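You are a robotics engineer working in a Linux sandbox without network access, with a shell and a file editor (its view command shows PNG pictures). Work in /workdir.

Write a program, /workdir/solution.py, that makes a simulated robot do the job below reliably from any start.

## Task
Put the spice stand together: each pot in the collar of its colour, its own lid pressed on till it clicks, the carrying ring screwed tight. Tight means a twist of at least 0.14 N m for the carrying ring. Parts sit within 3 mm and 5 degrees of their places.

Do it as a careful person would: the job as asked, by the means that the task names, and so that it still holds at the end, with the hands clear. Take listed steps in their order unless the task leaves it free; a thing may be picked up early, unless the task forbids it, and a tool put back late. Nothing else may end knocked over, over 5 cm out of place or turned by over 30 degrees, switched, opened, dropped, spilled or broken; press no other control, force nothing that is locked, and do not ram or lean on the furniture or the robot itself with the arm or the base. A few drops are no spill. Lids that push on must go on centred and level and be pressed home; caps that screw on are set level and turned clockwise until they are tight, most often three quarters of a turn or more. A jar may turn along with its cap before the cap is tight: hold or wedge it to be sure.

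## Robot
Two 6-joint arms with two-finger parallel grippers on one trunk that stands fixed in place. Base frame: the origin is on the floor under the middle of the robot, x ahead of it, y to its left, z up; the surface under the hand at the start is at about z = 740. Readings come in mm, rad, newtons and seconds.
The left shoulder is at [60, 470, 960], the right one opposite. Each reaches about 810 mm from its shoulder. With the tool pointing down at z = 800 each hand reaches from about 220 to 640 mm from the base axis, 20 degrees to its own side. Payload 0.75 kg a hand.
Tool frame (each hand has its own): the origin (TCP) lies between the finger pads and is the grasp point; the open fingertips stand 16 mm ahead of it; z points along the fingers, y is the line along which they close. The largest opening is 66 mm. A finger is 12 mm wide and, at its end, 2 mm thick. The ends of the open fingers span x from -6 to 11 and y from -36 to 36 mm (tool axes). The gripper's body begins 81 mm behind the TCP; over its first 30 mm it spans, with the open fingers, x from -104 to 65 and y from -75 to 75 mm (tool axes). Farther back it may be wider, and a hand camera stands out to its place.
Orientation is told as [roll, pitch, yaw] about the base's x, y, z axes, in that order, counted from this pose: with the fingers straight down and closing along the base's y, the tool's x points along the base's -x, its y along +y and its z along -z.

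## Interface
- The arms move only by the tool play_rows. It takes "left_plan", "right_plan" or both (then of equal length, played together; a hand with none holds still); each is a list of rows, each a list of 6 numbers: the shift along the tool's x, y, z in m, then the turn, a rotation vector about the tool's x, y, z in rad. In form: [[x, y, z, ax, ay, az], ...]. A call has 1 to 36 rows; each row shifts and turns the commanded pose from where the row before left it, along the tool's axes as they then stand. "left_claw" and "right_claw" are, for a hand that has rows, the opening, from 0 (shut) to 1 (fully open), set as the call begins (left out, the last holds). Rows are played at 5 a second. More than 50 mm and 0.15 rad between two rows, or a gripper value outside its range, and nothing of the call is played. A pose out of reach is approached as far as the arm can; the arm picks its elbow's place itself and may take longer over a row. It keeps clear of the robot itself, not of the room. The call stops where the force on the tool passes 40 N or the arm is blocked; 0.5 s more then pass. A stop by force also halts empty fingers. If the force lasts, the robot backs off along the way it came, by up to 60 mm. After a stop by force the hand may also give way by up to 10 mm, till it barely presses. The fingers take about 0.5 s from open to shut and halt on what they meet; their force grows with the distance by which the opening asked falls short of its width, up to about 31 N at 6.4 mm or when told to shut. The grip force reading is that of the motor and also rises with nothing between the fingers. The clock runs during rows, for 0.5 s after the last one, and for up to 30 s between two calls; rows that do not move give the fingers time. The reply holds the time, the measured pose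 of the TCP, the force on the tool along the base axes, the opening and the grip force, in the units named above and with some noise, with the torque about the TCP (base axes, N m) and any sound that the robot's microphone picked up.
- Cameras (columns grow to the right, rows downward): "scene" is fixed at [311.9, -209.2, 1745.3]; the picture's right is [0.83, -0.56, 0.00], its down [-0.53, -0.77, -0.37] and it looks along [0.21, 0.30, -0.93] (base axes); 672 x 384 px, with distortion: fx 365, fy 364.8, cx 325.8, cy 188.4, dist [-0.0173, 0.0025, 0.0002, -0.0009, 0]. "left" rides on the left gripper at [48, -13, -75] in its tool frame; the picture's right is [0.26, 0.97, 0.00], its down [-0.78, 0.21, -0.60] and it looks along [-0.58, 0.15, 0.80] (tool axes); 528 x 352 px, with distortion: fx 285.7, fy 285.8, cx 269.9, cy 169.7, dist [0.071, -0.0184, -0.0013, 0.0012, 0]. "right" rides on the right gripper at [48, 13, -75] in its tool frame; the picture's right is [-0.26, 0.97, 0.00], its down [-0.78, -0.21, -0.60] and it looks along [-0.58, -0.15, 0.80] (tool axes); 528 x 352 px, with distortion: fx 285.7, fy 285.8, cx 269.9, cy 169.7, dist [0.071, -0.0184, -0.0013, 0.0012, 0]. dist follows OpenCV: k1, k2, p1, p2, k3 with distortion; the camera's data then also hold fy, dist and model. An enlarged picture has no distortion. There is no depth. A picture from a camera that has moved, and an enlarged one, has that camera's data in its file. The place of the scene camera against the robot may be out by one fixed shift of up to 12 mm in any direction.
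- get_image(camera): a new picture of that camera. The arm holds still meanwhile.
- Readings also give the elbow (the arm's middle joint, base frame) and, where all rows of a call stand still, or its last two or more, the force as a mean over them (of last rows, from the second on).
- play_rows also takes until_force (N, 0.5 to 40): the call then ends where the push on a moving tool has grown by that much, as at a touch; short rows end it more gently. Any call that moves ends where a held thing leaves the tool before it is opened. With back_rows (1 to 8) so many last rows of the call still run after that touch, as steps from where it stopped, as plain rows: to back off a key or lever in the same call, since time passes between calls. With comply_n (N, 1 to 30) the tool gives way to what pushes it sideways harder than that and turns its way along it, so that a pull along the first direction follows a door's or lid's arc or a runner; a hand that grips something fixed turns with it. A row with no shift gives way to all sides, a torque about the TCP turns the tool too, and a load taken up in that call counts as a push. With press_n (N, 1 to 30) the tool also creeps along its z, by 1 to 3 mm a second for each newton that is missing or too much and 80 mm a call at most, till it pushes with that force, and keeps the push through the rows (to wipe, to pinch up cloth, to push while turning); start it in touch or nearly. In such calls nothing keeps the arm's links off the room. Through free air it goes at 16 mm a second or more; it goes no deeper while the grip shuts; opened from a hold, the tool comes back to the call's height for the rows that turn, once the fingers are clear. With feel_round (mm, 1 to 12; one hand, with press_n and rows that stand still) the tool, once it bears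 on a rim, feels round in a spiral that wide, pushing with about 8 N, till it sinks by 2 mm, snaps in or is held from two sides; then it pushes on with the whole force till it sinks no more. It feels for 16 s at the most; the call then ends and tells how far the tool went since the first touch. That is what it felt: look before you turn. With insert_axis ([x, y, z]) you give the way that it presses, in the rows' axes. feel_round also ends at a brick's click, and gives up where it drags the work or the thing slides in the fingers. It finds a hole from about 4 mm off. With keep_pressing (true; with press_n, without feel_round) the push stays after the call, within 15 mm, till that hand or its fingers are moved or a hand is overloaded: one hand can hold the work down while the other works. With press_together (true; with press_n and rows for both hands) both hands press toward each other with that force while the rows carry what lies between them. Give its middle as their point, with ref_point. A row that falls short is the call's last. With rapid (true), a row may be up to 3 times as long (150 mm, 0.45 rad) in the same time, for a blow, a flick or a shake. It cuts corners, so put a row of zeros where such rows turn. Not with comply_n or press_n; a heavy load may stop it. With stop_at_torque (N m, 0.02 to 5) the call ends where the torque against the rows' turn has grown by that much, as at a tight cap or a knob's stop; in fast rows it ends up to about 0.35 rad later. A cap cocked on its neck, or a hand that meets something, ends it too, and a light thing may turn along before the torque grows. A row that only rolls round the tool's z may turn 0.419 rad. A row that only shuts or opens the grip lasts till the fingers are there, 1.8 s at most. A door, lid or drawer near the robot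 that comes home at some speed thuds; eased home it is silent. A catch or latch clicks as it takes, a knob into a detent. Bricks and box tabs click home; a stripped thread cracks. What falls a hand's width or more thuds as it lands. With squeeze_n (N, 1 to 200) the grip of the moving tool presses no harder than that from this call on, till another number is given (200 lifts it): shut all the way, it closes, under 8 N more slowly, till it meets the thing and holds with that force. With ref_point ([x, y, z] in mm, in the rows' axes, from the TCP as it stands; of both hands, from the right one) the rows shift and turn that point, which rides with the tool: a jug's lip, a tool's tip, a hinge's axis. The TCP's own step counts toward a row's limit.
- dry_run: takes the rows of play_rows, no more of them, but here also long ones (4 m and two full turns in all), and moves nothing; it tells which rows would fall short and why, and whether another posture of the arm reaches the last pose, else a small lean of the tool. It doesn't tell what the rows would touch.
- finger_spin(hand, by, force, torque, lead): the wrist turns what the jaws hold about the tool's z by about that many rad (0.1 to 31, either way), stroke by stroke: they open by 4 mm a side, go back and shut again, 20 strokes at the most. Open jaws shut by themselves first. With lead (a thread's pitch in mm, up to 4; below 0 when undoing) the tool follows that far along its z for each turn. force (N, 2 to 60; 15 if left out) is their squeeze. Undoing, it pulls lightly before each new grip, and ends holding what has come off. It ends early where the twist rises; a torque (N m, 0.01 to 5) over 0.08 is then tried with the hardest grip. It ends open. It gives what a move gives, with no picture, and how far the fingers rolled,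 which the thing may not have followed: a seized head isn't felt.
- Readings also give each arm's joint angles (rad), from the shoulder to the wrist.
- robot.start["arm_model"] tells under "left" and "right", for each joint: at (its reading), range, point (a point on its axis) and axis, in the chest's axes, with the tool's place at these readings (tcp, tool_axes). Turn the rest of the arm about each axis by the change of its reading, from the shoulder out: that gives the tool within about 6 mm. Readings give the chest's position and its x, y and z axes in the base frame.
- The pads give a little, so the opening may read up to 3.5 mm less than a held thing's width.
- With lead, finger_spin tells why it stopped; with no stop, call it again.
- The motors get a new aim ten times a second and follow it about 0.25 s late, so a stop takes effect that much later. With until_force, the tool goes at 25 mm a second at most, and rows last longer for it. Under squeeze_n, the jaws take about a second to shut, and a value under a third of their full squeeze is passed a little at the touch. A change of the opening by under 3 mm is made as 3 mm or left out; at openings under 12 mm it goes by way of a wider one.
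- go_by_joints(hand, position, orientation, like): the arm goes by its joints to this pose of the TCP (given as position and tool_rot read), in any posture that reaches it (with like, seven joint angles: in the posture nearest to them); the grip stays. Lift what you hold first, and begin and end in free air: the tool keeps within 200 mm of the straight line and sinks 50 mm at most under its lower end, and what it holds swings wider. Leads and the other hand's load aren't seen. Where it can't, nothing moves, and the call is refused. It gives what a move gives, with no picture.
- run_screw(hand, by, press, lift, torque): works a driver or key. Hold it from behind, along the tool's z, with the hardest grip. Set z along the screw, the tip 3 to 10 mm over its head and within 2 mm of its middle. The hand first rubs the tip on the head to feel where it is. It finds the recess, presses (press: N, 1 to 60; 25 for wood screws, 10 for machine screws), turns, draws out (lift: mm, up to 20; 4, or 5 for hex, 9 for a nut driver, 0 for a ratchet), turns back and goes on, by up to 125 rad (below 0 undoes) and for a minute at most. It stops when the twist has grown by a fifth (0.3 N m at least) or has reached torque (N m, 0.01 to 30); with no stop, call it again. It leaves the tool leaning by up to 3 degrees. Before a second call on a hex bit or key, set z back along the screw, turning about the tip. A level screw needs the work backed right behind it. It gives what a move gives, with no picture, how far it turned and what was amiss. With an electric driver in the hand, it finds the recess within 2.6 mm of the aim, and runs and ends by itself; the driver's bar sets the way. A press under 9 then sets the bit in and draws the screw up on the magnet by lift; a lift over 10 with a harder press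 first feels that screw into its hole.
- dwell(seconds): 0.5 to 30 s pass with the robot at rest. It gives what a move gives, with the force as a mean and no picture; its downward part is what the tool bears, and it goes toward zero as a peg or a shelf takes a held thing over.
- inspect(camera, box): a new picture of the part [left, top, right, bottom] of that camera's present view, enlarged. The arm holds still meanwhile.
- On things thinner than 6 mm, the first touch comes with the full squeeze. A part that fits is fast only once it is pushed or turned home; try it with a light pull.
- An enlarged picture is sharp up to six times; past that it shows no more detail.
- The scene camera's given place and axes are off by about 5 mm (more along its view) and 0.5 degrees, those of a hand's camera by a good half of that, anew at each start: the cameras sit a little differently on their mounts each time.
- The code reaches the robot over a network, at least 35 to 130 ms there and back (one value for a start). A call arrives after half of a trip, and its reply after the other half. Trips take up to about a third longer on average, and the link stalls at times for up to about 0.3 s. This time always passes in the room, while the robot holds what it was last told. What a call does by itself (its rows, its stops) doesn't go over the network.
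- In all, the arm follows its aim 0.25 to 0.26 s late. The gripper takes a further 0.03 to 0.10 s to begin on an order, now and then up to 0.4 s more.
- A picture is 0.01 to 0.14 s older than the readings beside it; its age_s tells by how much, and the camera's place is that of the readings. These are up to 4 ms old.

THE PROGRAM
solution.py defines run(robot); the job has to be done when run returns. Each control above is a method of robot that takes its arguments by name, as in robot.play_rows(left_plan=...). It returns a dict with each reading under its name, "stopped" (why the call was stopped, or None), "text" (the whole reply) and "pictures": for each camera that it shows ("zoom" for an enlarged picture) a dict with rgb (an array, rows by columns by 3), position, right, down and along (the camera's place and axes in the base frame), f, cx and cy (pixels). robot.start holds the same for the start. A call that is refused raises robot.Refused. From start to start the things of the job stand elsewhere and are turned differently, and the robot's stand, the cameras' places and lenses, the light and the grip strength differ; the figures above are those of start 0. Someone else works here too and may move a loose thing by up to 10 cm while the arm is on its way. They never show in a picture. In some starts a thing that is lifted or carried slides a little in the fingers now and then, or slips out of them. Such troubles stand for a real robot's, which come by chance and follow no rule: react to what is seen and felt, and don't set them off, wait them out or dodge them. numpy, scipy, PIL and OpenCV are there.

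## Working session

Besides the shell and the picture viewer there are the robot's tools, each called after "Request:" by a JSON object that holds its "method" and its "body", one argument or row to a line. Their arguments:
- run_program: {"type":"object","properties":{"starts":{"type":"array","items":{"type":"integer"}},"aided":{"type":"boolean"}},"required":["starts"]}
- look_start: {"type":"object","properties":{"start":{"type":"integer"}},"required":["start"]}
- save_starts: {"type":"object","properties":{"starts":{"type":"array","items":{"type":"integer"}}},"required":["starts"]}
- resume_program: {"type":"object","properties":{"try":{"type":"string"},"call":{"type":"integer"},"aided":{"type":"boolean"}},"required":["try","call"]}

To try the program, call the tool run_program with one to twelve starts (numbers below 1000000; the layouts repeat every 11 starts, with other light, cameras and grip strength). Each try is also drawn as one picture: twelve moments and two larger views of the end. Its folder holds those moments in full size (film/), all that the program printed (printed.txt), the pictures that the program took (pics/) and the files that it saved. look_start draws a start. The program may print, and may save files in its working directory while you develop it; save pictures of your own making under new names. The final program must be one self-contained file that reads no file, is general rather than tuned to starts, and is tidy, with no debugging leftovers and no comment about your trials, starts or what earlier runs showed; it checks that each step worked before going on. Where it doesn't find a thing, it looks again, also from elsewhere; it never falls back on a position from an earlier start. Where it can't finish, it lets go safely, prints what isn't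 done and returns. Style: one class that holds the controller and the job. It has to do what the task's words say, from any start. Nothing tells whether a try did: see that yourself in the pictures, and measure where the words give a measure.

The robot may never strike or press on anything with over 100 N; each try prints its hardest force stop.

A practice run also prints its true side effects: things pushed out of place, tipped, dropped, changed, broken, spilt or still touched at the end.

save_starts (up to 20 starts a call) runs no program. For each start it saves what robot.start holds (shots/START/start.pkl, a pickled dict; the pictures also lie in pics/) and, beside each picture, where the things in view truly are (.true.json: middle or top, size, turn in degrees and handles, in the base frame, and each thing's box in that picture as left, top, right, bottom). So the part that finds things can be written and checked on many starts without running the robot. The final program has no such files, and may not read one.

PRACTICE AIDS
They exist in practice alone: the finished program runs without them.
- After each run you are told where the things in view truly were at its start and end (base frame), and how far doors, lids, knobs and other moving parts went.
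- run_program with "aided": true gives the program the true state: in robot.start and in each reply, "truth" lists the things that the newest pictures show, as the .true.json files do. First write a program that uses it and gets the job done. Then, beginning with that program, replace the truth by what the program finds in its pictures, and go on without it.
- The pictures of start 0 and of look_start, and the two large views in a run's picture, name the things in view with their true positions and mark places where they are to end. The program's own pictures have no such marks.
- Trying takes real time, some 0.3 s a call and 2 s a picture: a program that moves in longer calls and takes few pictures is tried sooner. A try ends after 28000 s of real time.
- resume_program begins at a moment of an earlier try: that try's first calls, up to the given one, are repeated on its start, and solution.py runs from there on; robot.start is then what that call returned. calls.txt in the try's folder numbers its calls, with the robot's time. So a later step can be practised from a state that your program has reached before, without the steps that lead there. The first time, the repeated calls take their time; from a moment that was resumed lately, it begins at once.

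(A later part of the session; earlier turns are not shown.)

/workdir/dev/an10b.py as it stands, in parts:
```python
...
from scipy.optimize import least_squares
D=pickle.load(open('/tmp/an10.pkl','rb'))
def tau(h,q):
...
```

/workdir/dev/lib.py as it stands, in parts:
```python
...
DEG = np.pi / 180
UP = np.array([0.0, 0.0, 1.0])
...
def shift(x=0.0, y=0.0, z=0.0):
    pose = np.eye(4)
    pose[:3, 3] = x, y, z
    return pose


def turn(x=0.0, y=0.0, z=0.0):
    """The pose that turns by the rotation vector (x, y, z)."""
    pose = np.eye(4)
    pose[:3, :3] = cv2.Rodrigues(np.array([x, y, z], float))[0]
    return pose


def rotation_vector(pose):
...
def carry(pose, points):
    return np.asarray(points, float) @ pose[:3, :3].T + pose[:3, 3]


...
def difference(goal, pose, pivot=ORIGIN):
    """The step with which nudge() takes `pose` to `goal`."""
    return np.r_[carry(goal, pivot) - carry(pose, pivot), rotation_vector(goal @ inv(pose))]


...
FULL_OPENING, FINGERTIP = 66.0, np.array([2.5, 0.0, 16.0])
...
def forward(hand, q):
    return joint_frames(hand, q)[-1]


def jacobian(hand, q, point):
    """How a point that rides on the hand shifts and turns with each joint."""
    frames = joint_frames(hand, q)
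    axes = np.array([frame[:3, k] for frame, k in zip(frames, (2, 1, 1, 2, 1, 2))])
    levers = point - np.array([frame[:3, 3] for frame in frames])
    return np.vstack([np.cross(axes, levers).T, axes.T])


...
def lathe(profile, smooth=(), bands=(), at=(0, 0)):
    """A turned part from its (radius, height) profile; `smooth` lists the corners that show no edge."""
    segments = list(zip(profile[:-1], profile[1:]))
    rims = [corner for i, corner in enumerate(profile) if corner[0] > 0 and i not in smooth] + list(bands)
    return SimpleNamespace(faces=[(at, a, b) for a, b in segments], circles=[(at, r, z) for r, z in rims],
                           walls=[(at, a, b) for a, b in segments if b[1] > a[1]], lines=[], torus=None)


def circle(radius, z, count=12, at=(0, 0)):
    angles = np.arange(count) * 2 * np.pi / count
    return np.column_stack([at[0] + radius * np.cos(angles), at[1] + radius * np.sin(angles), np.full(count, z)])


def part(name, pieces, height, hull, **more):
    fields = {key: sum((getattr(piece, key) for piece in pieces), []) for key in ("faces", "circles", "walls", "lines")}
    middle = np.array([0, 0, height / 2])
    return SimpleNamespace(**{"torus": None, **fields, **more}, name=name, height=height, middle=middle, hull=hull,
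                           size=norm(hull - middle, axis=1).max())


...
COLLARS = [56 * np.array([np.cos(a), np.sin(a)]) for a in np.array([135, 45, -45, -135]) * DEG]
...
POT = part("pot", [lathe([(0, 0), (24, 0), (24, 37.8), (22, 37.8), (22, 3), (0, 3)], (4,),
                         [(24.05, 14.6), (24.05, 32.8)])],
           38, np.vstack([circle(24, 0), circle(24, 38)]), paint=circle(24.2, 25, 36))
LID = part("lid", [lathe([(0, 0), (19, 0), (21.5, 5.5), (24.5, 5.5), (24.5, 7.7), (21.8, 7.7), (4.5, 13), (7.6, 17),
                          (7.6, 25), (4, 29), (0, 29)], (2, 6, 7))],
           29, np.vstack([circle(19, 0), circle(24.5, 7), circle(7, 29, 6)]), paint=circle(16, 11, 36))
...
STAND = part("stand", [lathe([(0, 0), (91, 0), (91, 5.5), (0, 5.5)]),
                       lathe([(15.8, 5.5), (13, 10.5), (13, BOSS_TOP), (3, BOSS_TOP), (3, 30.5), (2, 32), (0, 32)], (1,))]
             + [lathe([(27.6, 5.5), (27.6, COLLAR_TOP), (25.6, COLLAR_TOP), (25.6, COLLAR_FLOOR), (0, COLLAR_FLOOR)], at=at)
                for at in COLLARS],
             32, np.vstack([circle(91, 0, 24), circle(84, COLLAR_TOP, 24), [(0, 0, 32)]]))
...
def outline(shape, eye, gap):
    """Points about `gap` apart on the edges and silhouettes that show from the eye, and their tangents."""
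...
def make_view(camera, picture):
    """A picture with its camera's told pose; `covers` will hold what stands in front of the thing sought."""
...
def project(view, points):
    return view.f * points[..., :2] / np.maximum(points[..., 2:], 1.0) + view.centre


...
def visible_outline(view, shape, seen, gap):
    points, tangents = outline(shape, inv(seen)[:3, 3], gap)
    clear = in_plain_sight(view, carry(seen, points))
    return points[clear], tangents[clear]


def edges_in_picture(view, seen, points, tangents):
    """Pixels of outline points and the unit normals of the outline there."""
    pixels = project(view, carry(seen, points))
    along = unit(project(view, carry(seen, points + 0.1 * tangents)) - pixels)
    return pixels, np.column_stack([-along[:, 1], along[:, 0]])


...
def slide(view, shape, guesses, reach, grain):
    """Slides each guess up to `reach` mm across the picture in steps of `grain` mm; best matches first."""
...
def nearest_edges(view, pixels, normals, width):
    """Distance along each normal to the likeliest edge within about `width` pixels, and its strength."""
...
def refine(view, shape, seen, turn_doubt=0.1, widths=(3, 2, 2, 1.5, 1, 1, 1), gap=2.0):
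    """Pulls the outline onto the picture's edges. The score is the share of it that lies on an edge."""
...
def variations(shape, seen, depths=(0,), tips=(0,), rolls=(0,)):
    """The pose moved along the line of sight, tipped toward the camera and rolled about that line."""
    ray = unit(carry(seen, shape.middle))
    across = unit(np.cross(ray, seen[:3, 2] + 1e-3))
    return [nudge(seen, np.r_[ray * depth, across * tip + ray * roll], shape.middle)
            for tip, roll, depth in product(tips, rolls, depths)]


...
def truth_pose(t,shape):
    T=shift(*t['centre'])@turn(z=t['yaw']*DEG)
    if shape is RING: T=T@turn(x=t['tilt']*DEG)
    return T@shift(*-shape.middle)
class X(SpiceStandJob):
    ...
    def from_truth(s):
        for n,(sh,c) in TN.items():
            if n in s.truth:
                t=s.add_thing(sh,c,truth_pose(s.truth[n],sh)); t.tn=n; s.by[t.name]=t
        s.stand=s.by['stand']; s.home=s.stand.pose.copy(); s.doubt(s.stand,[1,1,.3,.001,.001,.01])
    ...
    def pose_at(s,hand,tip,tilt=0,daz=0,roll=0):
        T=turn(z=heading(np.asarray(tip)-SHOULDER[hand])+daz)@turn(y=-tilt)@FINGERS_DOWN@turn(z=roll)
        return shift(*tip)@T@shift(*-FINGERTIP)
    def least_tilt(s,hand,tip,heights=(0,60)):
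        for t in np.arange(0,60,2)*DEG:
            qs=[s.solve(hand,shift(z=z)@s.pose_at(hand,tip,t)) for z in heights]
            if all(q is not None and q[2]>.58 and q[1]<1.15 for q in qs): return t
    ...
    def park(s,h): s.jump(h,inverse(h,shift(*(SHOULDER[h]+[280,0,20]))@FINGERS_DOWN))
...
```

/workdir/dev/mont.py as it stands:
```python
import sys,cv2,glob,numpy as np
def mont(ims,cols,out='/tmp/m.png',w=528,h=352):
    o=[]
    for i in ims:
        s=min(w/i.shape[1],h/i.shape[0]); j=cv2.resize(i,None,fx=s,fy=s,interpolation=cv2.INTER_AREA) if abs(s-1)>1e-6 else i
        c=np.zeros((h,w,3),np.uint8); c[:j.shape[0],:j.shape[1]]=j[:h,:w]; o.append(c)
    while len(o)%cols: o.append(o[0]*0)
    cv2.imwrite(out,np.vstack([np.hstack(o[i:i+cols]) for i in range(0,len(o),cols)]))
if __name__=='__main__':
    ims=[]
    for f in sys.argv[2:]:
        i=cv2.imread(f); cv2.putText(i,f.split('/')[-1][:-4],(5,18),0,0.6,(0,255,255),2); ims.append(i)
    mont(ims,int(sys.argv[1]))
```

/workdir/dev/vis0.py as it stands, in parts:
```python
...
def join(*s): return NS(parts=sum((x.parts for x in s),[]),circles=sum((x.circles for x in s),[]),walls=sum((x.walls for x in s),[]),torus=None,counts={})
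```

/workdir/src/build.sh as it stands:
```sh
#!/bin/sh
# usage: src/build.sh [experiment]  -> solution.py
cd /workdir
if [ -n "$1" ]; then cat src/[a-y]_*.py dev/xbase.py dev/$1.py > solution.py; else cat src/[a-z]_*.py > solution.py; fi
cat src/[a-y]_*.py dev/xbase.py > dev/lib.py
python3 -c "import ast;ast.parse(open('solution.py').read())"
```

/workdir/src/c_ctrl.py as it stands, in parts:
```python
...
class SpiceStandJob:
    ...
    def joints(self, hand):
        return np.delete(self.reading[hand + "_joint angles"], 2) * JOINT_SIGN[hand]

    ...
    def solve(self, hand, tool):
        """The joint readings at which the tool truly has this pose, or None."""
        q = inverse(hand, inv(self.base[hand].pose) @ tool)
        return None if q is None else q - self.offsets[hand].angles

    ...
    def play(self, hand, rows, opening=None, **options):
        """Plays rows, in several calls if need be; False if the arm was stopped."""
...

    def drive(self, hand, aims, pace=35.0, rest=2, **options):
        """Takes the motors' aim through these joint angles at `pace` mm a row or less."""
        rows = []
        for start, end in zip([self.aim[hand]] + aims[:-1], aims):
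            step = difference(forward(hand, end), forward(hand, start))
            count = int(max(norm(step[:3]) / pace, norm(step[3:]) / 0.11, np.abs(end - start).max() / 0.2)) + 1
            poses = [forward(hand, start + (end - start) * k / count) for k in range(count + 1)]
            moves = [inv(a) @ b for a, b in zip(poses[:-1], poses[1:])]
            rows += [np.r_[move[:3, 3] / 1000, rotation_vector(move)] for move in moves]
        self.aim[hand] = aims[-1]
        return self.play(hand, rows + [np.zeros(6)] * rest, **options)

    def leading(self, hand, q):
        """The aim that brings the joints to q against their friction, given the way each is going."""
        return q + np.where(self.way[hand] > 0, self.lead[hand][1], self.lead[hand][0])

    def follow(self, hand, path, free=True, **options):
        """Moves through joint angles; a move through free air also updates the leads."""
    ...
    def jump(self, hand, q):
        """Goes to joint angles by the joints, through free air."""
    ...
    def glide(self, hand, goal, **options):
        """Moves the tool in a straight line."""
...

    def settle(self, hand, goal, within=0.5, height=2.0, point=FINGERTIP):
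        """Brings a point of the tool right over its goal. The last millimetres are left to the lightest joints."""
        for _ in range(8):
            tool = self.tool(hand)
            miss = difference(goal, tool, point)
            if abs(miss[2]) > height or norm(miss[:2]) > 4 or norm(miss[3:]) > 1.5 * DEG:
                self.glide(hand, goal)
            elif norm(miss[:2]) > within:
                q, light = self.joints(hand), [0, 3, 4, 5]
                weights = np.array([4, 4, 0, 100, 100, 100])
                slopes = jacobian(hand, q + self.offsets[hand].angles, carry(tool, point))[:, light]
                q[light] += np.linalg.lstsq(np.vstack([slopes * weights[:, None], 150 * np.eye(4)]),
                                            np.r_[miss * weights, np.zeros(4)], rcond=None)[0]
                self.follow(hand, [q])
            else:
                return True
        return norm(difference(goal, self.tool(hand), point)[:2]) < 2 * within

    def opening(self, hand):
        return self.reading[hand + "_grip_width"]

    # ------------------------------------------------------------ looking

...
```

Request:
{"method": "run_program", "body": {
  "starts": [4],
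  "aided": true
}}

```text
start 4: the program ran to its end; ended at 80 s after 51 calls; force stops 0; side effects: none; picture: runs/016_start4/film.png
truly, at the start (base frame, mm): round spice stand middle [560.0, 25.0, 766.0], turned -90.0 degrees; red spice pot middle [588.0, 205.0, 769.0], turned 55.0 degrees; green spice pot middle [690.0, 214.0, 769.0], turned -137.0 degrees; blue spice pot middle [530.0, -207.0, 769.0], turned 93.0 degrees; white spice pot middle [600.0, 297.0, 769.0], turned 139.0 degrees; red pot lid middle [430.0, 181.0, 764.0], turned 148.0 degrees; green pot lid middle [487.0, -288.0, 764.0], turned -24.0 degrees; blue pot lid middle [437.0, 281.0, 764.0], turned 49.0 degrees; white pot lid middle [439.0, -178.0, 764.0], turned 57.0 degrees; carrying ring middle [614.0, -292.0, 759.0], turned 154.0 degrees; grey felt board middle [560.0, 25.0, 750.0], turned -90.0 degrees
truly, at the end (base frame, mm): round spice stand middle [560.0, 25.0, 766.0], turned -90.0 degrees; red spice pot middle [588.0, 205.0, 769.0], turned 55.0 degrees; green spice pot middle [690.0, 214.0, 769.0], turned -137.0 degrees; blue spice pot middle [530.0, -207.0, 769.0], turned 93.0 degrees; white spice pot middle [600.0, 297.0, 769.0], turned 139.0 degrees; red pot lid middle [430.0, 181.0, 764.0], turned 148.0 degrees; green pot lid middle [487.0, -288.0, 764.0], turned -24.0 degrees; blue pot lid middle [437.0, 281.0, 764.0], turned 49.0 degrees; white pot lid middle [439.0, -178.0, 764.0], turned 57.0 degrees; carrying ring middle [614.0, -292.0, 759.0], turned 154.0 degrees; grey felt board middle [560.0, 25.0, 750.0], turned -90.0 degrees; leaflet middle [835.0, 25.0, 873.0], turned -90.0 degrees
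j5 +3
[[ -2   0   0   0   0   0  -2  -2  -2  -2  -2  -2  -2  -2]
 [  8   8  10  10  10  10  10  12  12  12  12  12  12  13]
 [ -4   0   3   3   3   7   7   9   9   7   7   5   5   5]
 [  1   1   1   1   1   1   1   1   1   1   1   1   1   1]
 [  2  -5  -1  -4  -7  -8 -11 -12  -8  -4  -7  -3  -6  -2]
 [  5   5   0   0   0   0   0   0   0   0   0   0   0   0]]
[[-0.2 -0.1 -1.6 -1.1 -0.7 -1.  -0.7 -0.6 -1.3 -1.9 -1.4 -2.  -1.4 -1.9]
 [ 0.1  0.2  1.3  0.9  0.6  1.1  0.8  0.5  1.   1.5  1.   1.5  1.1  1.5]
 [-2.6 -3.7 -5.8 -5.9 -6.2 -7.2 -7.3 -7.9 -8.  -7.8 -7.8 -7.6 -7.7 -7.6]]
j5 +3 with j6
[[-2 -2 -2 -2 -2 -2 -2 -2 -2 -2 -2  0  0  0]
 [13 13 13 13 15 15 15 15 15 15 15 15 17 17]
 [ 2  2  2  3  2  2  2  2  0  2  0  0  0 -2]
 [ 0  0 -4 -2  1  1 -2 -2 -4 -2  0 -2 -4 -2]
 [ 0  2  1  1  2 -1  3  0  2 -5  3  0  4  3]
 [-6  5  0  4 -9  2 -4  7  1  4 -6  5  0  7]]
[[-2.3 -2.1 -2.4 -2.7 -1.8 -1.3 -2.4 -1.9 -2.  -1.4 -1.9 -1.8 -2.5 -1.5]
 [ 0.7  0.8  0.6  1.2  1.4  1.1  1.3  0.9  0.5  0.5  1.4  0.5  0.9  0.8]
 [-7.1 -7.  -7.1 -8.  -7.3 -7.5 -7.7 -7.7 -7.7 -8.4 -7.9 -8.  -7.7 -7.6]]
still
[[ 0  0  0  0  0  0  0  0]
 [17 17 17 17 17 19 19 19]
 [-2 -2 -4 -4 -4 -4 -4 -4]
 [-2 -2 -2 -2 -2 -2 -2 -2]
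 [ 3  3  3  3  3  3  3  3]
 [ 7  7  7  7  7  7  7  7]]
[[-1.5 -1.5 -1.5 -1.5 -1.5 -1.5 -1.5 -1.5]
 [ 0.7  0.7  0.7  0.9  0.9  0.8  0.8  0.8]
 [-7.6 -7.6 -7.7 -7.7 -7.8 -7.8 -7.9 -7.9]]
updown
[[ 0  0  0  0  0  0  0  0  0  0]
 [10 15 12 13 10 13 10 13 10 10]
 [-2 -2 -2 -4 -4 -4 -4 -5 -4 -4]
 [-2 -2 -2 -2 -2 -2 -2 -2 -2 -4]
 [ 6  6 10  8  6  6  8  6  4  4]
 [ 7  5  5  5  5  5  5  5  4  4]]
[[-1.8 -1.9 -2.2 -1.8 -1.2 -1.5 -1.6 -1.4 -1.1 -1.2]
 [ 1.1  1.1  1.4  1.   0.9  0.9  0.8  0.7  0.4  0.5]
 [-4.6 -6.6 -4.8 -5.4 -3.9 -5.4 -3.8 -4.8 -3.8 -4.3]]
```

```bash
cd /workdir
python3 - <<'E'
p='/workdir/src/c_ctrl.py'; s=open(p).read()
a=s.index('    def drive('); b=s.index('    def leading(')
s=s[:a]+'''    def drive(self, hand, aims, pace=35.0, rest=1, exact=False, **options):
        """Takes the motors' aim through these joint angles at `pace` mm a row or less.

        The arm passes over small changes of its tilt unless the tool is turning, so an exact move
        rolls the tool slightly to and fro."""
        path = [self.aim[hand]]
        for start, end in zip([self.aim[hand]] + aims[:-1], aims):
            step = difference(forward(hand, end), forward(hand, start))
            count = int(max(norm(step[:3]) / pace, norm(step[3:]) / 0.08, np.abs(end - start).max() / 0.2)) + 1
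            path += [start + (end - start) * (k + 1) / count for k in range(count)]
        if exact:
            path += [path[-1]] * (2 - (len(path) + 1) % 2)
        poses = [forward(hand, q) @ turn(z=0.04 * (exact and k % 2)) for k, q in enumerate(path)]
        moves = [inv(a) @ b for a, b in zip(poses[:-1], poses[1:])] + [np.eye(4)] * rest
        self.aim[hand] = aims[-1]
        return self.play(hand, [np.r_[move[:3, 3] / 1000, rotation_vector(move)] for move in moves], **options)

'''+s[b:]
a=s.index('    def settle('); b=s.index('    def opening(')
s=s[:a]+'''    def settle(self, hand, goal, within=0.5, height=2.0, point=FINGERTIP):
        """Brings a point of the tool right over its goal. The last millimetres are left to the lightest joints."""
        s=self; s.steps=[]
        for _ in range(8):
            tool = self.tool(hand)
            miss = difference(goal, tool, point)
            s.steps.append((round(norm(miss[:2]),1),round(miss[2],1)))
            if abs(miss[2]) > height or norm(miss[:2]) > 4 or norm(miss[3:]) > 2 * DEG:
                self.glide(hand, shift(z=-0.4 * height * np.sign(miss[2])) @ goal, pace=8, exact=s.exact)
            elif norm(miss[:2]) > within:
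                q, light = self.joints(hand), s.light
                weights = np.array([4, 4, 0, 60, 60, 60])
                slopes = jacobian(hand, q + self.offsets[hand].angles, carry(tool, point))[:, light]
                q[light] += np.linalg.lstsq(np.vstack([slopes * weights[:, None], 150 * np.eye(len(light))]),
                                            np.r_[miss * weights, np.zeros(len(light))], rcond=None)[0]
                if s.mode==0: self.follow(hand, [q], exact=s.exact)
                else: self.drive(hand, [self.aim[hand]+(q-self.joints(hand))*s.mode], exact=s.exact)
            else:
                return True
        return norm(difference(goal, self.tool(hand), point)[:2]) < 2 * within

'''+s[b:]
open(p,'w').write(s)
E
cat > dev/x3.py <<'E'
def run(robot):
    s=X(robot); s.from_truth(); h='left'; s.verbose=False
    s.park('right')
    for s.exact,s.mode,s.light in ((True,0,[0,3,4]),(True,1,[0,3,4]),(False,1,[0,3,4])):
        rng=np.random.default_rng(0); print('variant',s.exact,s.mode,s.light); E=[]
        for n in range(8):
            tip=np.array([500,95,850.])+[*rng.uniform(-45,45,2),0]; G=s.pose_at(h,tip,s.least_tilt(h,tip,(0,80))+.05,0,rng.uniform(-2.6,2.6))
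            s.jump(h,s.solve(h,shift(z=50)@G)); s.glide(h,shift(z=10)@G,pace=15,exact=s.exact); s.settle(h,G,.4,2.5,FINGERTIP+20*UP); o=[]
            for z in (-5,-10):
                s.glide(h,shift(z=z)@G,pace=5,free=False,exact=s.exact); d=difference(G,s.tool(h),FINGERTIP+20*UP); o.append((round(norm(d[:2]),1),round(d[2]+z,1)))
            E.append([x[0] for x in o]); print(' '.join('%.1f/%.1f'%x for x in s.steps),'| down',' '.join('%.1f/%.1f'%x for x in o))
        print(np.mean(E,0),s.lead[h]*1000)
E
src/build.sh x3
```

```text
(no output)
```

Request:
{"method": "run_program", "body": {
  "starts": [4],
  "aided": true
}}

```text
start 4: the program ran to its end; ended at 367 s after 239 calls; force stops 0; side effects: none; picture: runs/017_start4/film.png
truly, at the start (base frame, mm): round spice stand middle [560.0, 25.0, 766.0], turned -90.0 degrees; red spice pot middle [588.0, 205.0, 769.0], turned 55.0 degrees; green spice pot middle [690.0, 214.0, 769.0], turned -137.0 degrees; blue spice pot middle [530.0, -207.0, 769.0], turned 93.0 degrees; white spice pot middle [600.0, 297.0, 769.0], turned 139.0 degrees; red pot lid middle [430.0, 181.0, 764.0], turned 148.0 degrees; green pot lid middle [487.0, -288.0, 764.0], turned -24.0 degrees; blue pot lid middle [437.0, 281.0, 764.0], turned 49.0 degrees; white pot lid middle [439.0, -178.0, 764.0], turned 57.0 degrees; carrying ring middle [614.0, -292.0, 759.0], turned 154.0 degrees; grey felt board middle [560.0, 25.0, 750.0], turned -90.0 degrees
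truly, at the end (base frame, mm): round spice stand middle [560.0, 25.0, 766.0], turned -90.0 degrees; red spice pot middle [588.0, 205.0, 769.0], turned 55.0 degrees; green spice pot middle [690.0, 214.0, 769.0], turned -137.0 degrees; blue spice pot middle [530.0, -207.0, 769.0], turned 93.0 degrees; white spice pot middle [600.0, 297.0, 769.0], turned 139.0 degrees; red pot lid middle [430.0, 181.0, 764.0], turned 148.0 degrees; green pot lid middle [487.0, -288.0, 764.0], turned -24.0 degrees; blue pot lid middle [437.0, 281.0, 764.0], turned 49.0 degrees; white pot lid middle [439.0, -178.0, 764.0], turned 57.0 degrees; carrying ring middle [614.0, -292.0, 759.0], turned 154.0 degrees; grey felt board middle [560.0, 25.0, 750.0], turned -90.0 degrees; leaflet middle [835.0, 25.0, 873.0], turned -90.0 degrees
variant True 0 [0, 3, 4]
1.4/-9.2 0.2/1.1 | down 0.6/2.3 2.9/1.9
1.8/-13.6 2.1/2.3 1.2/2.8 1.0/-0.7 1.6/-2.4 0.4/-4.2 0.3/-1.8 | down 0.8/-0.1 1.6/-0.4
1.1/-9.8 2.5/3.3 1.7/-1.2 0.6/-1.0 0.6/-1.0 1.1/-0.8 0.9/-1.8 0.5/-1.8 | down 0.8/-1.1 0.8/-1.3
0.1/-9.4 1.4/-4.9 1.3/-1.0 1.4/-1.3 0.6/-1.0 0.3/-0.4 | down 2.1/-4.1 1.1/-1.1
0.6/-12.6 0.1/-2.9 0.6/-0.1 1.6/-0.8 2.2/0.8 0.2/-0.1 | down 0.9/-0.6 0.6/-0.5
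1.1/-13.4 0.6/-1.1 0.9/2.1 0.9/2.6 1.0/0.4 1.3/-0.4 0.5/-0.5 0.4/-0.6 | down 1.7/-1.1 0.4/-2.5
1.3/-11.3 0.4/-1.7 | down 2.2/2.8 2.2/2.2
2.3/-9.1 1.1/0.6 2.4/1.5 0.4/1.7 1.6/1.6 0.5/1.8 0.4/2.0 | down 0.8/-2.8 1.1/-4.6
[1.2 1.3] [[ -0.8 -55.7 -10.3  -0.8   0.5  -1.1]
 [  2.9 -14.7  -4.2  -0.2   1.8   2.3]]
variant True 1 [0, 3, 4]
1.8/-14.6 2.1/1.2 1.8/1.3 1.6/0.9 1.6/1.1 1.3/1.8 1.2/0.9 1.1/0.6 | down 2.0/-2.5 2.2/-3.2
3.6/-15.0 1.1/-1.4 0.5/0.5 0.9/1.8 0.7/2.0 0.8/2.2 0.6/2.3 0.9/2.2 | down 0.5/-0.9 1.3/-0.4
1.7/-8.7 0.1/-1.5 | down 0.7/-0.2 1.5/1.5
0.7/-10.5 0.5/-2.6 1.2/-1.4 0.2/0.3 | down 0.3/0.9 0.8/-1.0
0.9/-11.7 1.2/-0.0 0.6/0.1 0.1/0.3 | down 0.7/-0.5 0.6/-1.6
2.0/-14.4 1.1/-0.7 0.2/1.0 | down 0.7/0.5 0.1/0.7
1.7/-10.5 1.4/-0.2 1.6/1.6 1.1/1.1 1.8/1.4 0.3/1.5 | down 0.6/-1.3 1.0/0.9
0.9/-11.5 0.9/-1.6 1.5/0.2 0.5/0.8 1.1/1.0 0.7/1.1 0.4/0.9 0.6/1.2 | down 1.2/0.3 1.0/0.1
[0.8 1.1] [[ -0.6 -51.9  -3.4   2.   -2.9  -8.6]
 [  0.7 -10.9   2.7   2.   -1.6  -8.2]]
variant False 1 [0, 3, 4]
0.3/-13.0 0.8/-1.8 1.2/0.7 1.3/2.9 1.2/3.8 0.6/1.3 0.6/0.8 0.5/-0.0 | down 1.8/2.6 1.3/-0.4
0.9/-12.0 0.7/-1.0 1.6/3.8 0.8/-0.9 0.7/-1.3 1.0/-3.8 0.4/-3.0 0.3/0.1 | down 1.4/-1.4 1.2/-0.9
1.2/-9.2 0.4/-1.6 | down 0.5/0.3 0.4/-0.9
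0.5/-9.3 2.0/-0.9 1.3/-0.6 1.0/1.4 1.4/1.9 0.4/1.4 | down 0.5/-2.0 1.0/-2.8
1.2/-11.6 0.8/-1.8 1.5/1.3 0.6/2.6 0.4/2.6 1.2/2.5 1.5/2.1 1.7/-0.2 | down 3.6/0.8 0.9/-1.6
0.6/-12.0 0.3/-2.4 | down 0.4/-0.2 0.2/0.6
0.6/-10.0 0.5/-1.5 0.3/-1.1 | down 0.5/-0.3 1.4/1.0
1.0/-10.4 0.4/-1.9 0.8/-0.4 1.0/-0.2 0.5/0.7 0.4/1.1 0.8/1.8 0.9/2.0 | down 0.1/0.5 0.6/-0.3
[1.1 0.9] [[ -3.3 -51.6  -1.8  -0.9 -14.8  -5.9]
 [  1.3 -10.5  10.7   2.6  -3.9   0.3]]
```

```bash
cd /workdir
cat >> dev/xbase.py <<'E'
def load_view(l):
    v=SimpleNamespace(**l['view']); v.tones=np.log(cv2.GaussianBlur(v.rgb.astype(np.float32),(0,0),0.6)+30); v.maps={}; return v
def drawfit(v,shape,seen,k=1,gap=2.5):
    im=cv2.resize(v.rgb[:,:,::-1],None,fx=k,fy=k,interpolation=cv2.INTER_CUBIC); P,_=visible_outline(v,shape,seen,gap)
    for u in (project(v,carry(seen,P))+.5)*k-.5: cv2.circle(im,(int(u[0]*16),int(u[1]*16)),12,(255,0,255),-1,cv2.LINE_AA,4)
    return im
E
src/build.sh x3; cat > /tmp/a.py <<'E'
import sys; sys.path.insert(0,'/workdir/dev')
from lib import *
L=pickle.load(open('runs/014_start4/log.pkl','rb')); l=L[13]; v=load_view(l); print(l['truth']['red spice pot'],L[-1]['truth']['green spice pot'],L[-1]['truth']['round spice stand'])
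M=inv(l['cam'])@truth_pose(l['truth']['red spice pot'],POT)
for tips in ((0,),(0,-5*DEG,5*DEG)):
  for seen in slide(v,POT,variations(POT,M,np.linspace(-18,18,13),tips,tips),30,1.0)[:5]:
    for td in (0.1,0.003):
        f=refine(v,POT,seen,td); d=difference(l['cam']@f.seen,l['cam']@M,POT.middle); print('%.2f'%f.score,d[:3],d[3:]/DEG,end=' | ')
    print(difference(seen,M,POT.middle)[:3])
E
python3 /tmp/a.py
```

```text
{'name': 'red spice pot', 'centre': [588.0, 205.0, 769.0], 'size': [48.0, 48.0, 38.0], 'yaw': 55.0, 'tilt': 0, 'foot_top_z': [750.0, 788.0]} {'name': 'green spice pot', 'centre': [547.0, 44.0, 777.0], 'size': [48.0, 48.0, 38.0], 'yaw': -175.0, 'tilt': 0, 'foot_top_z': [758.0, 796.0]} {'name': 'round spice stand', 'centre': [507.0, 83.0, 766.0], 'size': [182.0, 182.0, 32.0], 'yaw': -89.0, 'tilt': 0, 'foot_top_z': [750.0, 782.0]}
0.73 [-0.7  3.6 -3.2] [ 0.1  0.2 -0.3] | 0.70 [-0.7  3.8 -3.4] [ 0.9 -0.1 -0.3] | [-2.3  0.6  6.4]
0.74 [-0.8  3.6 -3.2] [ 0.1  0.2 -0.3] | 0.70 [-0.7  3.8 -3.4] [ 0.9 -0.1 -0.3] | [-2.3 -0.1  9.3]
0.73 [-0.7  3.6 -3.2] [ 0.1  0.2 -0.3] | 0.67 [-0.8  4.  -3.5] [ 1.2  0.1 -0.3] | [-2.2  2.5  3.7]
0.47 [-1.6  6.4 -9.1] [ 1.9  1.4 -0.3] | 0.46 [-1.2  6.1 -9.2] [ 1.1 -0.  -0.3] | [-2.3 -0.8 12.2]
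0.51 [ -4.6   8.3 -12.7] [ 4.9  2.7 -0.2] | 0.44 [ -3.9   7.2 -11.4] [ 1.5  0.2 -0.3] | [-2.3 -0.4 15.4]
0.59 [-3.6  7.5 -9.7] [ 5.1  8.  -5.2] | 0.53 [ -2.9   7.4 -10. ] [ 4.2  5.3 -5. ] | [-2.3  2.2  9.8]
0.60 [-3.2  6.4 -6.6] [ 6.7  5.9 -0.2] | 0.55 [-2.5  5.7 -5.9] [ 5.2  4.1 -0.2] | [-2.3  2.2  9.8]
0.59 [-3.6  7.5 -9.7] [ 5.2  8.  -5.3] | 0.53 [ -2.9   7.6 -10.3] [ 4.3  5.3 -5. ] | [-2.3  1.5 12.8]
0.63 [-3.5  7.4 -9.6] [ 5.2  7.3 -0. ] | 0.53 [-2.6  7.5 -9.7] [ 5.3  4.2 -0.2] | [-2.3  1.5 12.8]
0.62 [-2.9  6.6 -6.6] [7.5 5.1 4. ] | 0.53 [-2.2  6.1 -6. ] [6.3 3.  4.5] | [-2.3  2.2  9.8]
```

```bash
cd /workdir; cat > dev/fitshape.py <<'E'
import sys,glob; sys.path.insert(0,'/workdir/dev')
from lib import *
from mont import mont
np.set_printoptions(precision=2)
def fit_shape(make,p,free,data,iters=(2,2,1.5,1.5,1,1),gap=1.5):
    p=np.array(p,float); p0=p.copy()
    for sg in iters:
        sh=make(p); A=np.eye(len(free))*0.5; b=0.5*(p0-p)[free]; sc=[]
        for d in data:
            v=d[0]; f=refine(v,sh,d[1],widths=(sg,sg,1),gap=gap); d[1]=M=f.seen; sc.append(f.score)
            if f.score<.4: continue
            P,T=visible_outline(v,sh,M,gap); u,n=edges_in_picture(v,M,P,T); dist,w=nearest_edges(v,u,n,sg); w=w/(1+(dist/(.6*sg))**2)
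            Q=carry(M,P); g=np.column_stack([n,-(n*Q[:,:2]).sum(1)/Q[:,2]])*v.f/Q[:,2:]; Jp=np.hstack([g,np.cross(Q-carry(M,sh.middle),g)])
            import lib; keep=lib.self_hidden; lib.self_hidden=lambda s,p,e: np.zeros(len(p),bool)
            eye=inv(M)[:3,3]; P0,_=outline(sh,eye,gap); idx=np.array([np.argmin(((P0-x)**2).sum(1)) for x in P]); Js=[]
            for i in free:
                for e in (1e-4,-1e-4):
                    q=p.copy(); q[i]+=e; P1,_=outline(make(q),eye,gap)
                    if len(P1)==len(P0): break
                Js.append((((P1-P0)[idx]@M[:3,:3].T)*g).sum(1)/e if len(P1)==len(P0) else 0*dist)
            lib.self_hidden=keep; Js=np.array(Js).T
            H=Jp.T@(Jp*w[:,None])+np.eye(6)*1e-3; Pr=lambda X: X-Jp@np.linalg.solve(H,Jp.T@(X*w[:,None]))
            Jr=Pr(Js); A+=Jr.T@(Jr*w[:,None]); b+=Jr.T@(w*dist)
        p[free]+=np.linalg.solve(A,b)
    print('score',np.mean(sc).round(3),len(sc)); print(p.round(2).tolist()); print('sd',(np.diag(inv(A))**.5))
    return p
def old(pattern,key):
    out=[]
    D=pickle.load(open('/tmp/an10.pkl','rb'))
    for f,LL in D.items():
        L=[l for l in pickle.load(open(f,'rb')) if l['tag']!='f']
        for l,m in zip(L,LL):
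            if key in l['tag']: out.append([make_view(l['cam'],l['pic']),m['M']])
    return out
def logged(pattern,key,lo=.5):
    return [[load_view(l),l['seen']] for f in sorted(glob.glob(pattern)) for l in pickle.load(open(f,'rb')) if key in l['name'] and l['score']>lo]
E
cat > /tmp/a.py <<'E'
import sys; sys.path.insert(0,'/workdir/dev')
from fitshape import *
def stand(p):
    R0,z0,R,zp,rc,ro,ri,zc,zf,rb0,rb,zb,rs,zs,rt,h=p
    return part('s',[lathe([(0,z0),(R0,z0),(R,zp),(0,zp)]),lathe([(rb0,zp),(rb,zp+5),(rb,zb),(rs,zb),(rs,zs),(rt,h),(0,h)],(1,))]+[lathe([(ro,zp),(ro,zc),(ri,zc),(ri,zf),(0,zf)],at=c*rc/56) for c in COLLARS],32,STAND.hull)
data=old('','stand')[::3]+logged('runs/01[24]_*/log.pkl','stand')
p=fit_shape(stand,[91,0,91,5.5,56,27.6,25.6,17.6,5.5,15.8,13,20,3,30.5,2,32],[0,1,4,5,6,7,8,9,10,11,12,13,14,15],data)
ims=[]
for v,M in data[-22:]:
    c=project(v,carry(M,[0,0,18])); r=30*v.f/carry(M,[0,0,18])[2]
    if (c>r).all() and (c<v.size-r).all(): 
        a=cv2.resize(v.rgb[:,:,::-1],None,fx=4,fy=4,interpolation=cv2.INTER_CUBIC); b=drawfit(v,stand(p),M,4,1.); sl=np.s_[int(4*(c[1]-r)):int(4*(c[1]+r)),int(4*(c[0]-r)):int(4*(c[0]+r))]; ims.append((r,b[sl]))
ims=[i for r,i in sorted(ims,key=lambda x:-x[0])[:3]]
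def lid(p):
    rp,rq,zp,rf,zf,rd,rn,zn,rk,zk0,zk1,rt,h=p
    return part('l',[lathe([(0,0),(rp,0),(rq,zp),(rf,zp),(rf,zf),(rd,zf),(rn,zn),(rk,zk0),(rk,zk1),(rt,h),(0,h)],(2,6,7))],29,LID.hull)
data=old('','lid'); p=fit_shape(lid,[19,21.5,5.5,24.5,7.7,21.8,4.5,13,7.6,17,25,4,29],[0,2,5,8,9,10,11,12],data,gap=1)
data.sort(key=lambda d:abs(d[1][2,2]))
for v,M in data[:3]: ims.append(drawfit(v,lid(p),M,2,1.5)[100:-100,276:-276])
mont(ims,3,w=500,h=500)
E
python3 /tmp/a.py
```

```text
score 0.72 56
[90.55, -0.2, 91.0, 5.5, 55.94, 27.59, 25.56, 17.24, 3.52, 15.72, 13.1, 19.37, 2.75, 29.64, 1.71, 30.21]
sd [0.02 0.04 0.01 0.   0.01 0.01 0.22 0.02 0.01 0.02 0.02 0.07 0.05 0.09]
score 0.856 14
[19.0, 21.5, 5.79, 24.5, 7.7, 21.84, 4.5, 13.0, 7.41, 17.0, 25.57, 4.03, 28.73]
sd [1.41 0.03 0.01 0.01 1.41 0.04 0.02 0.04]
```

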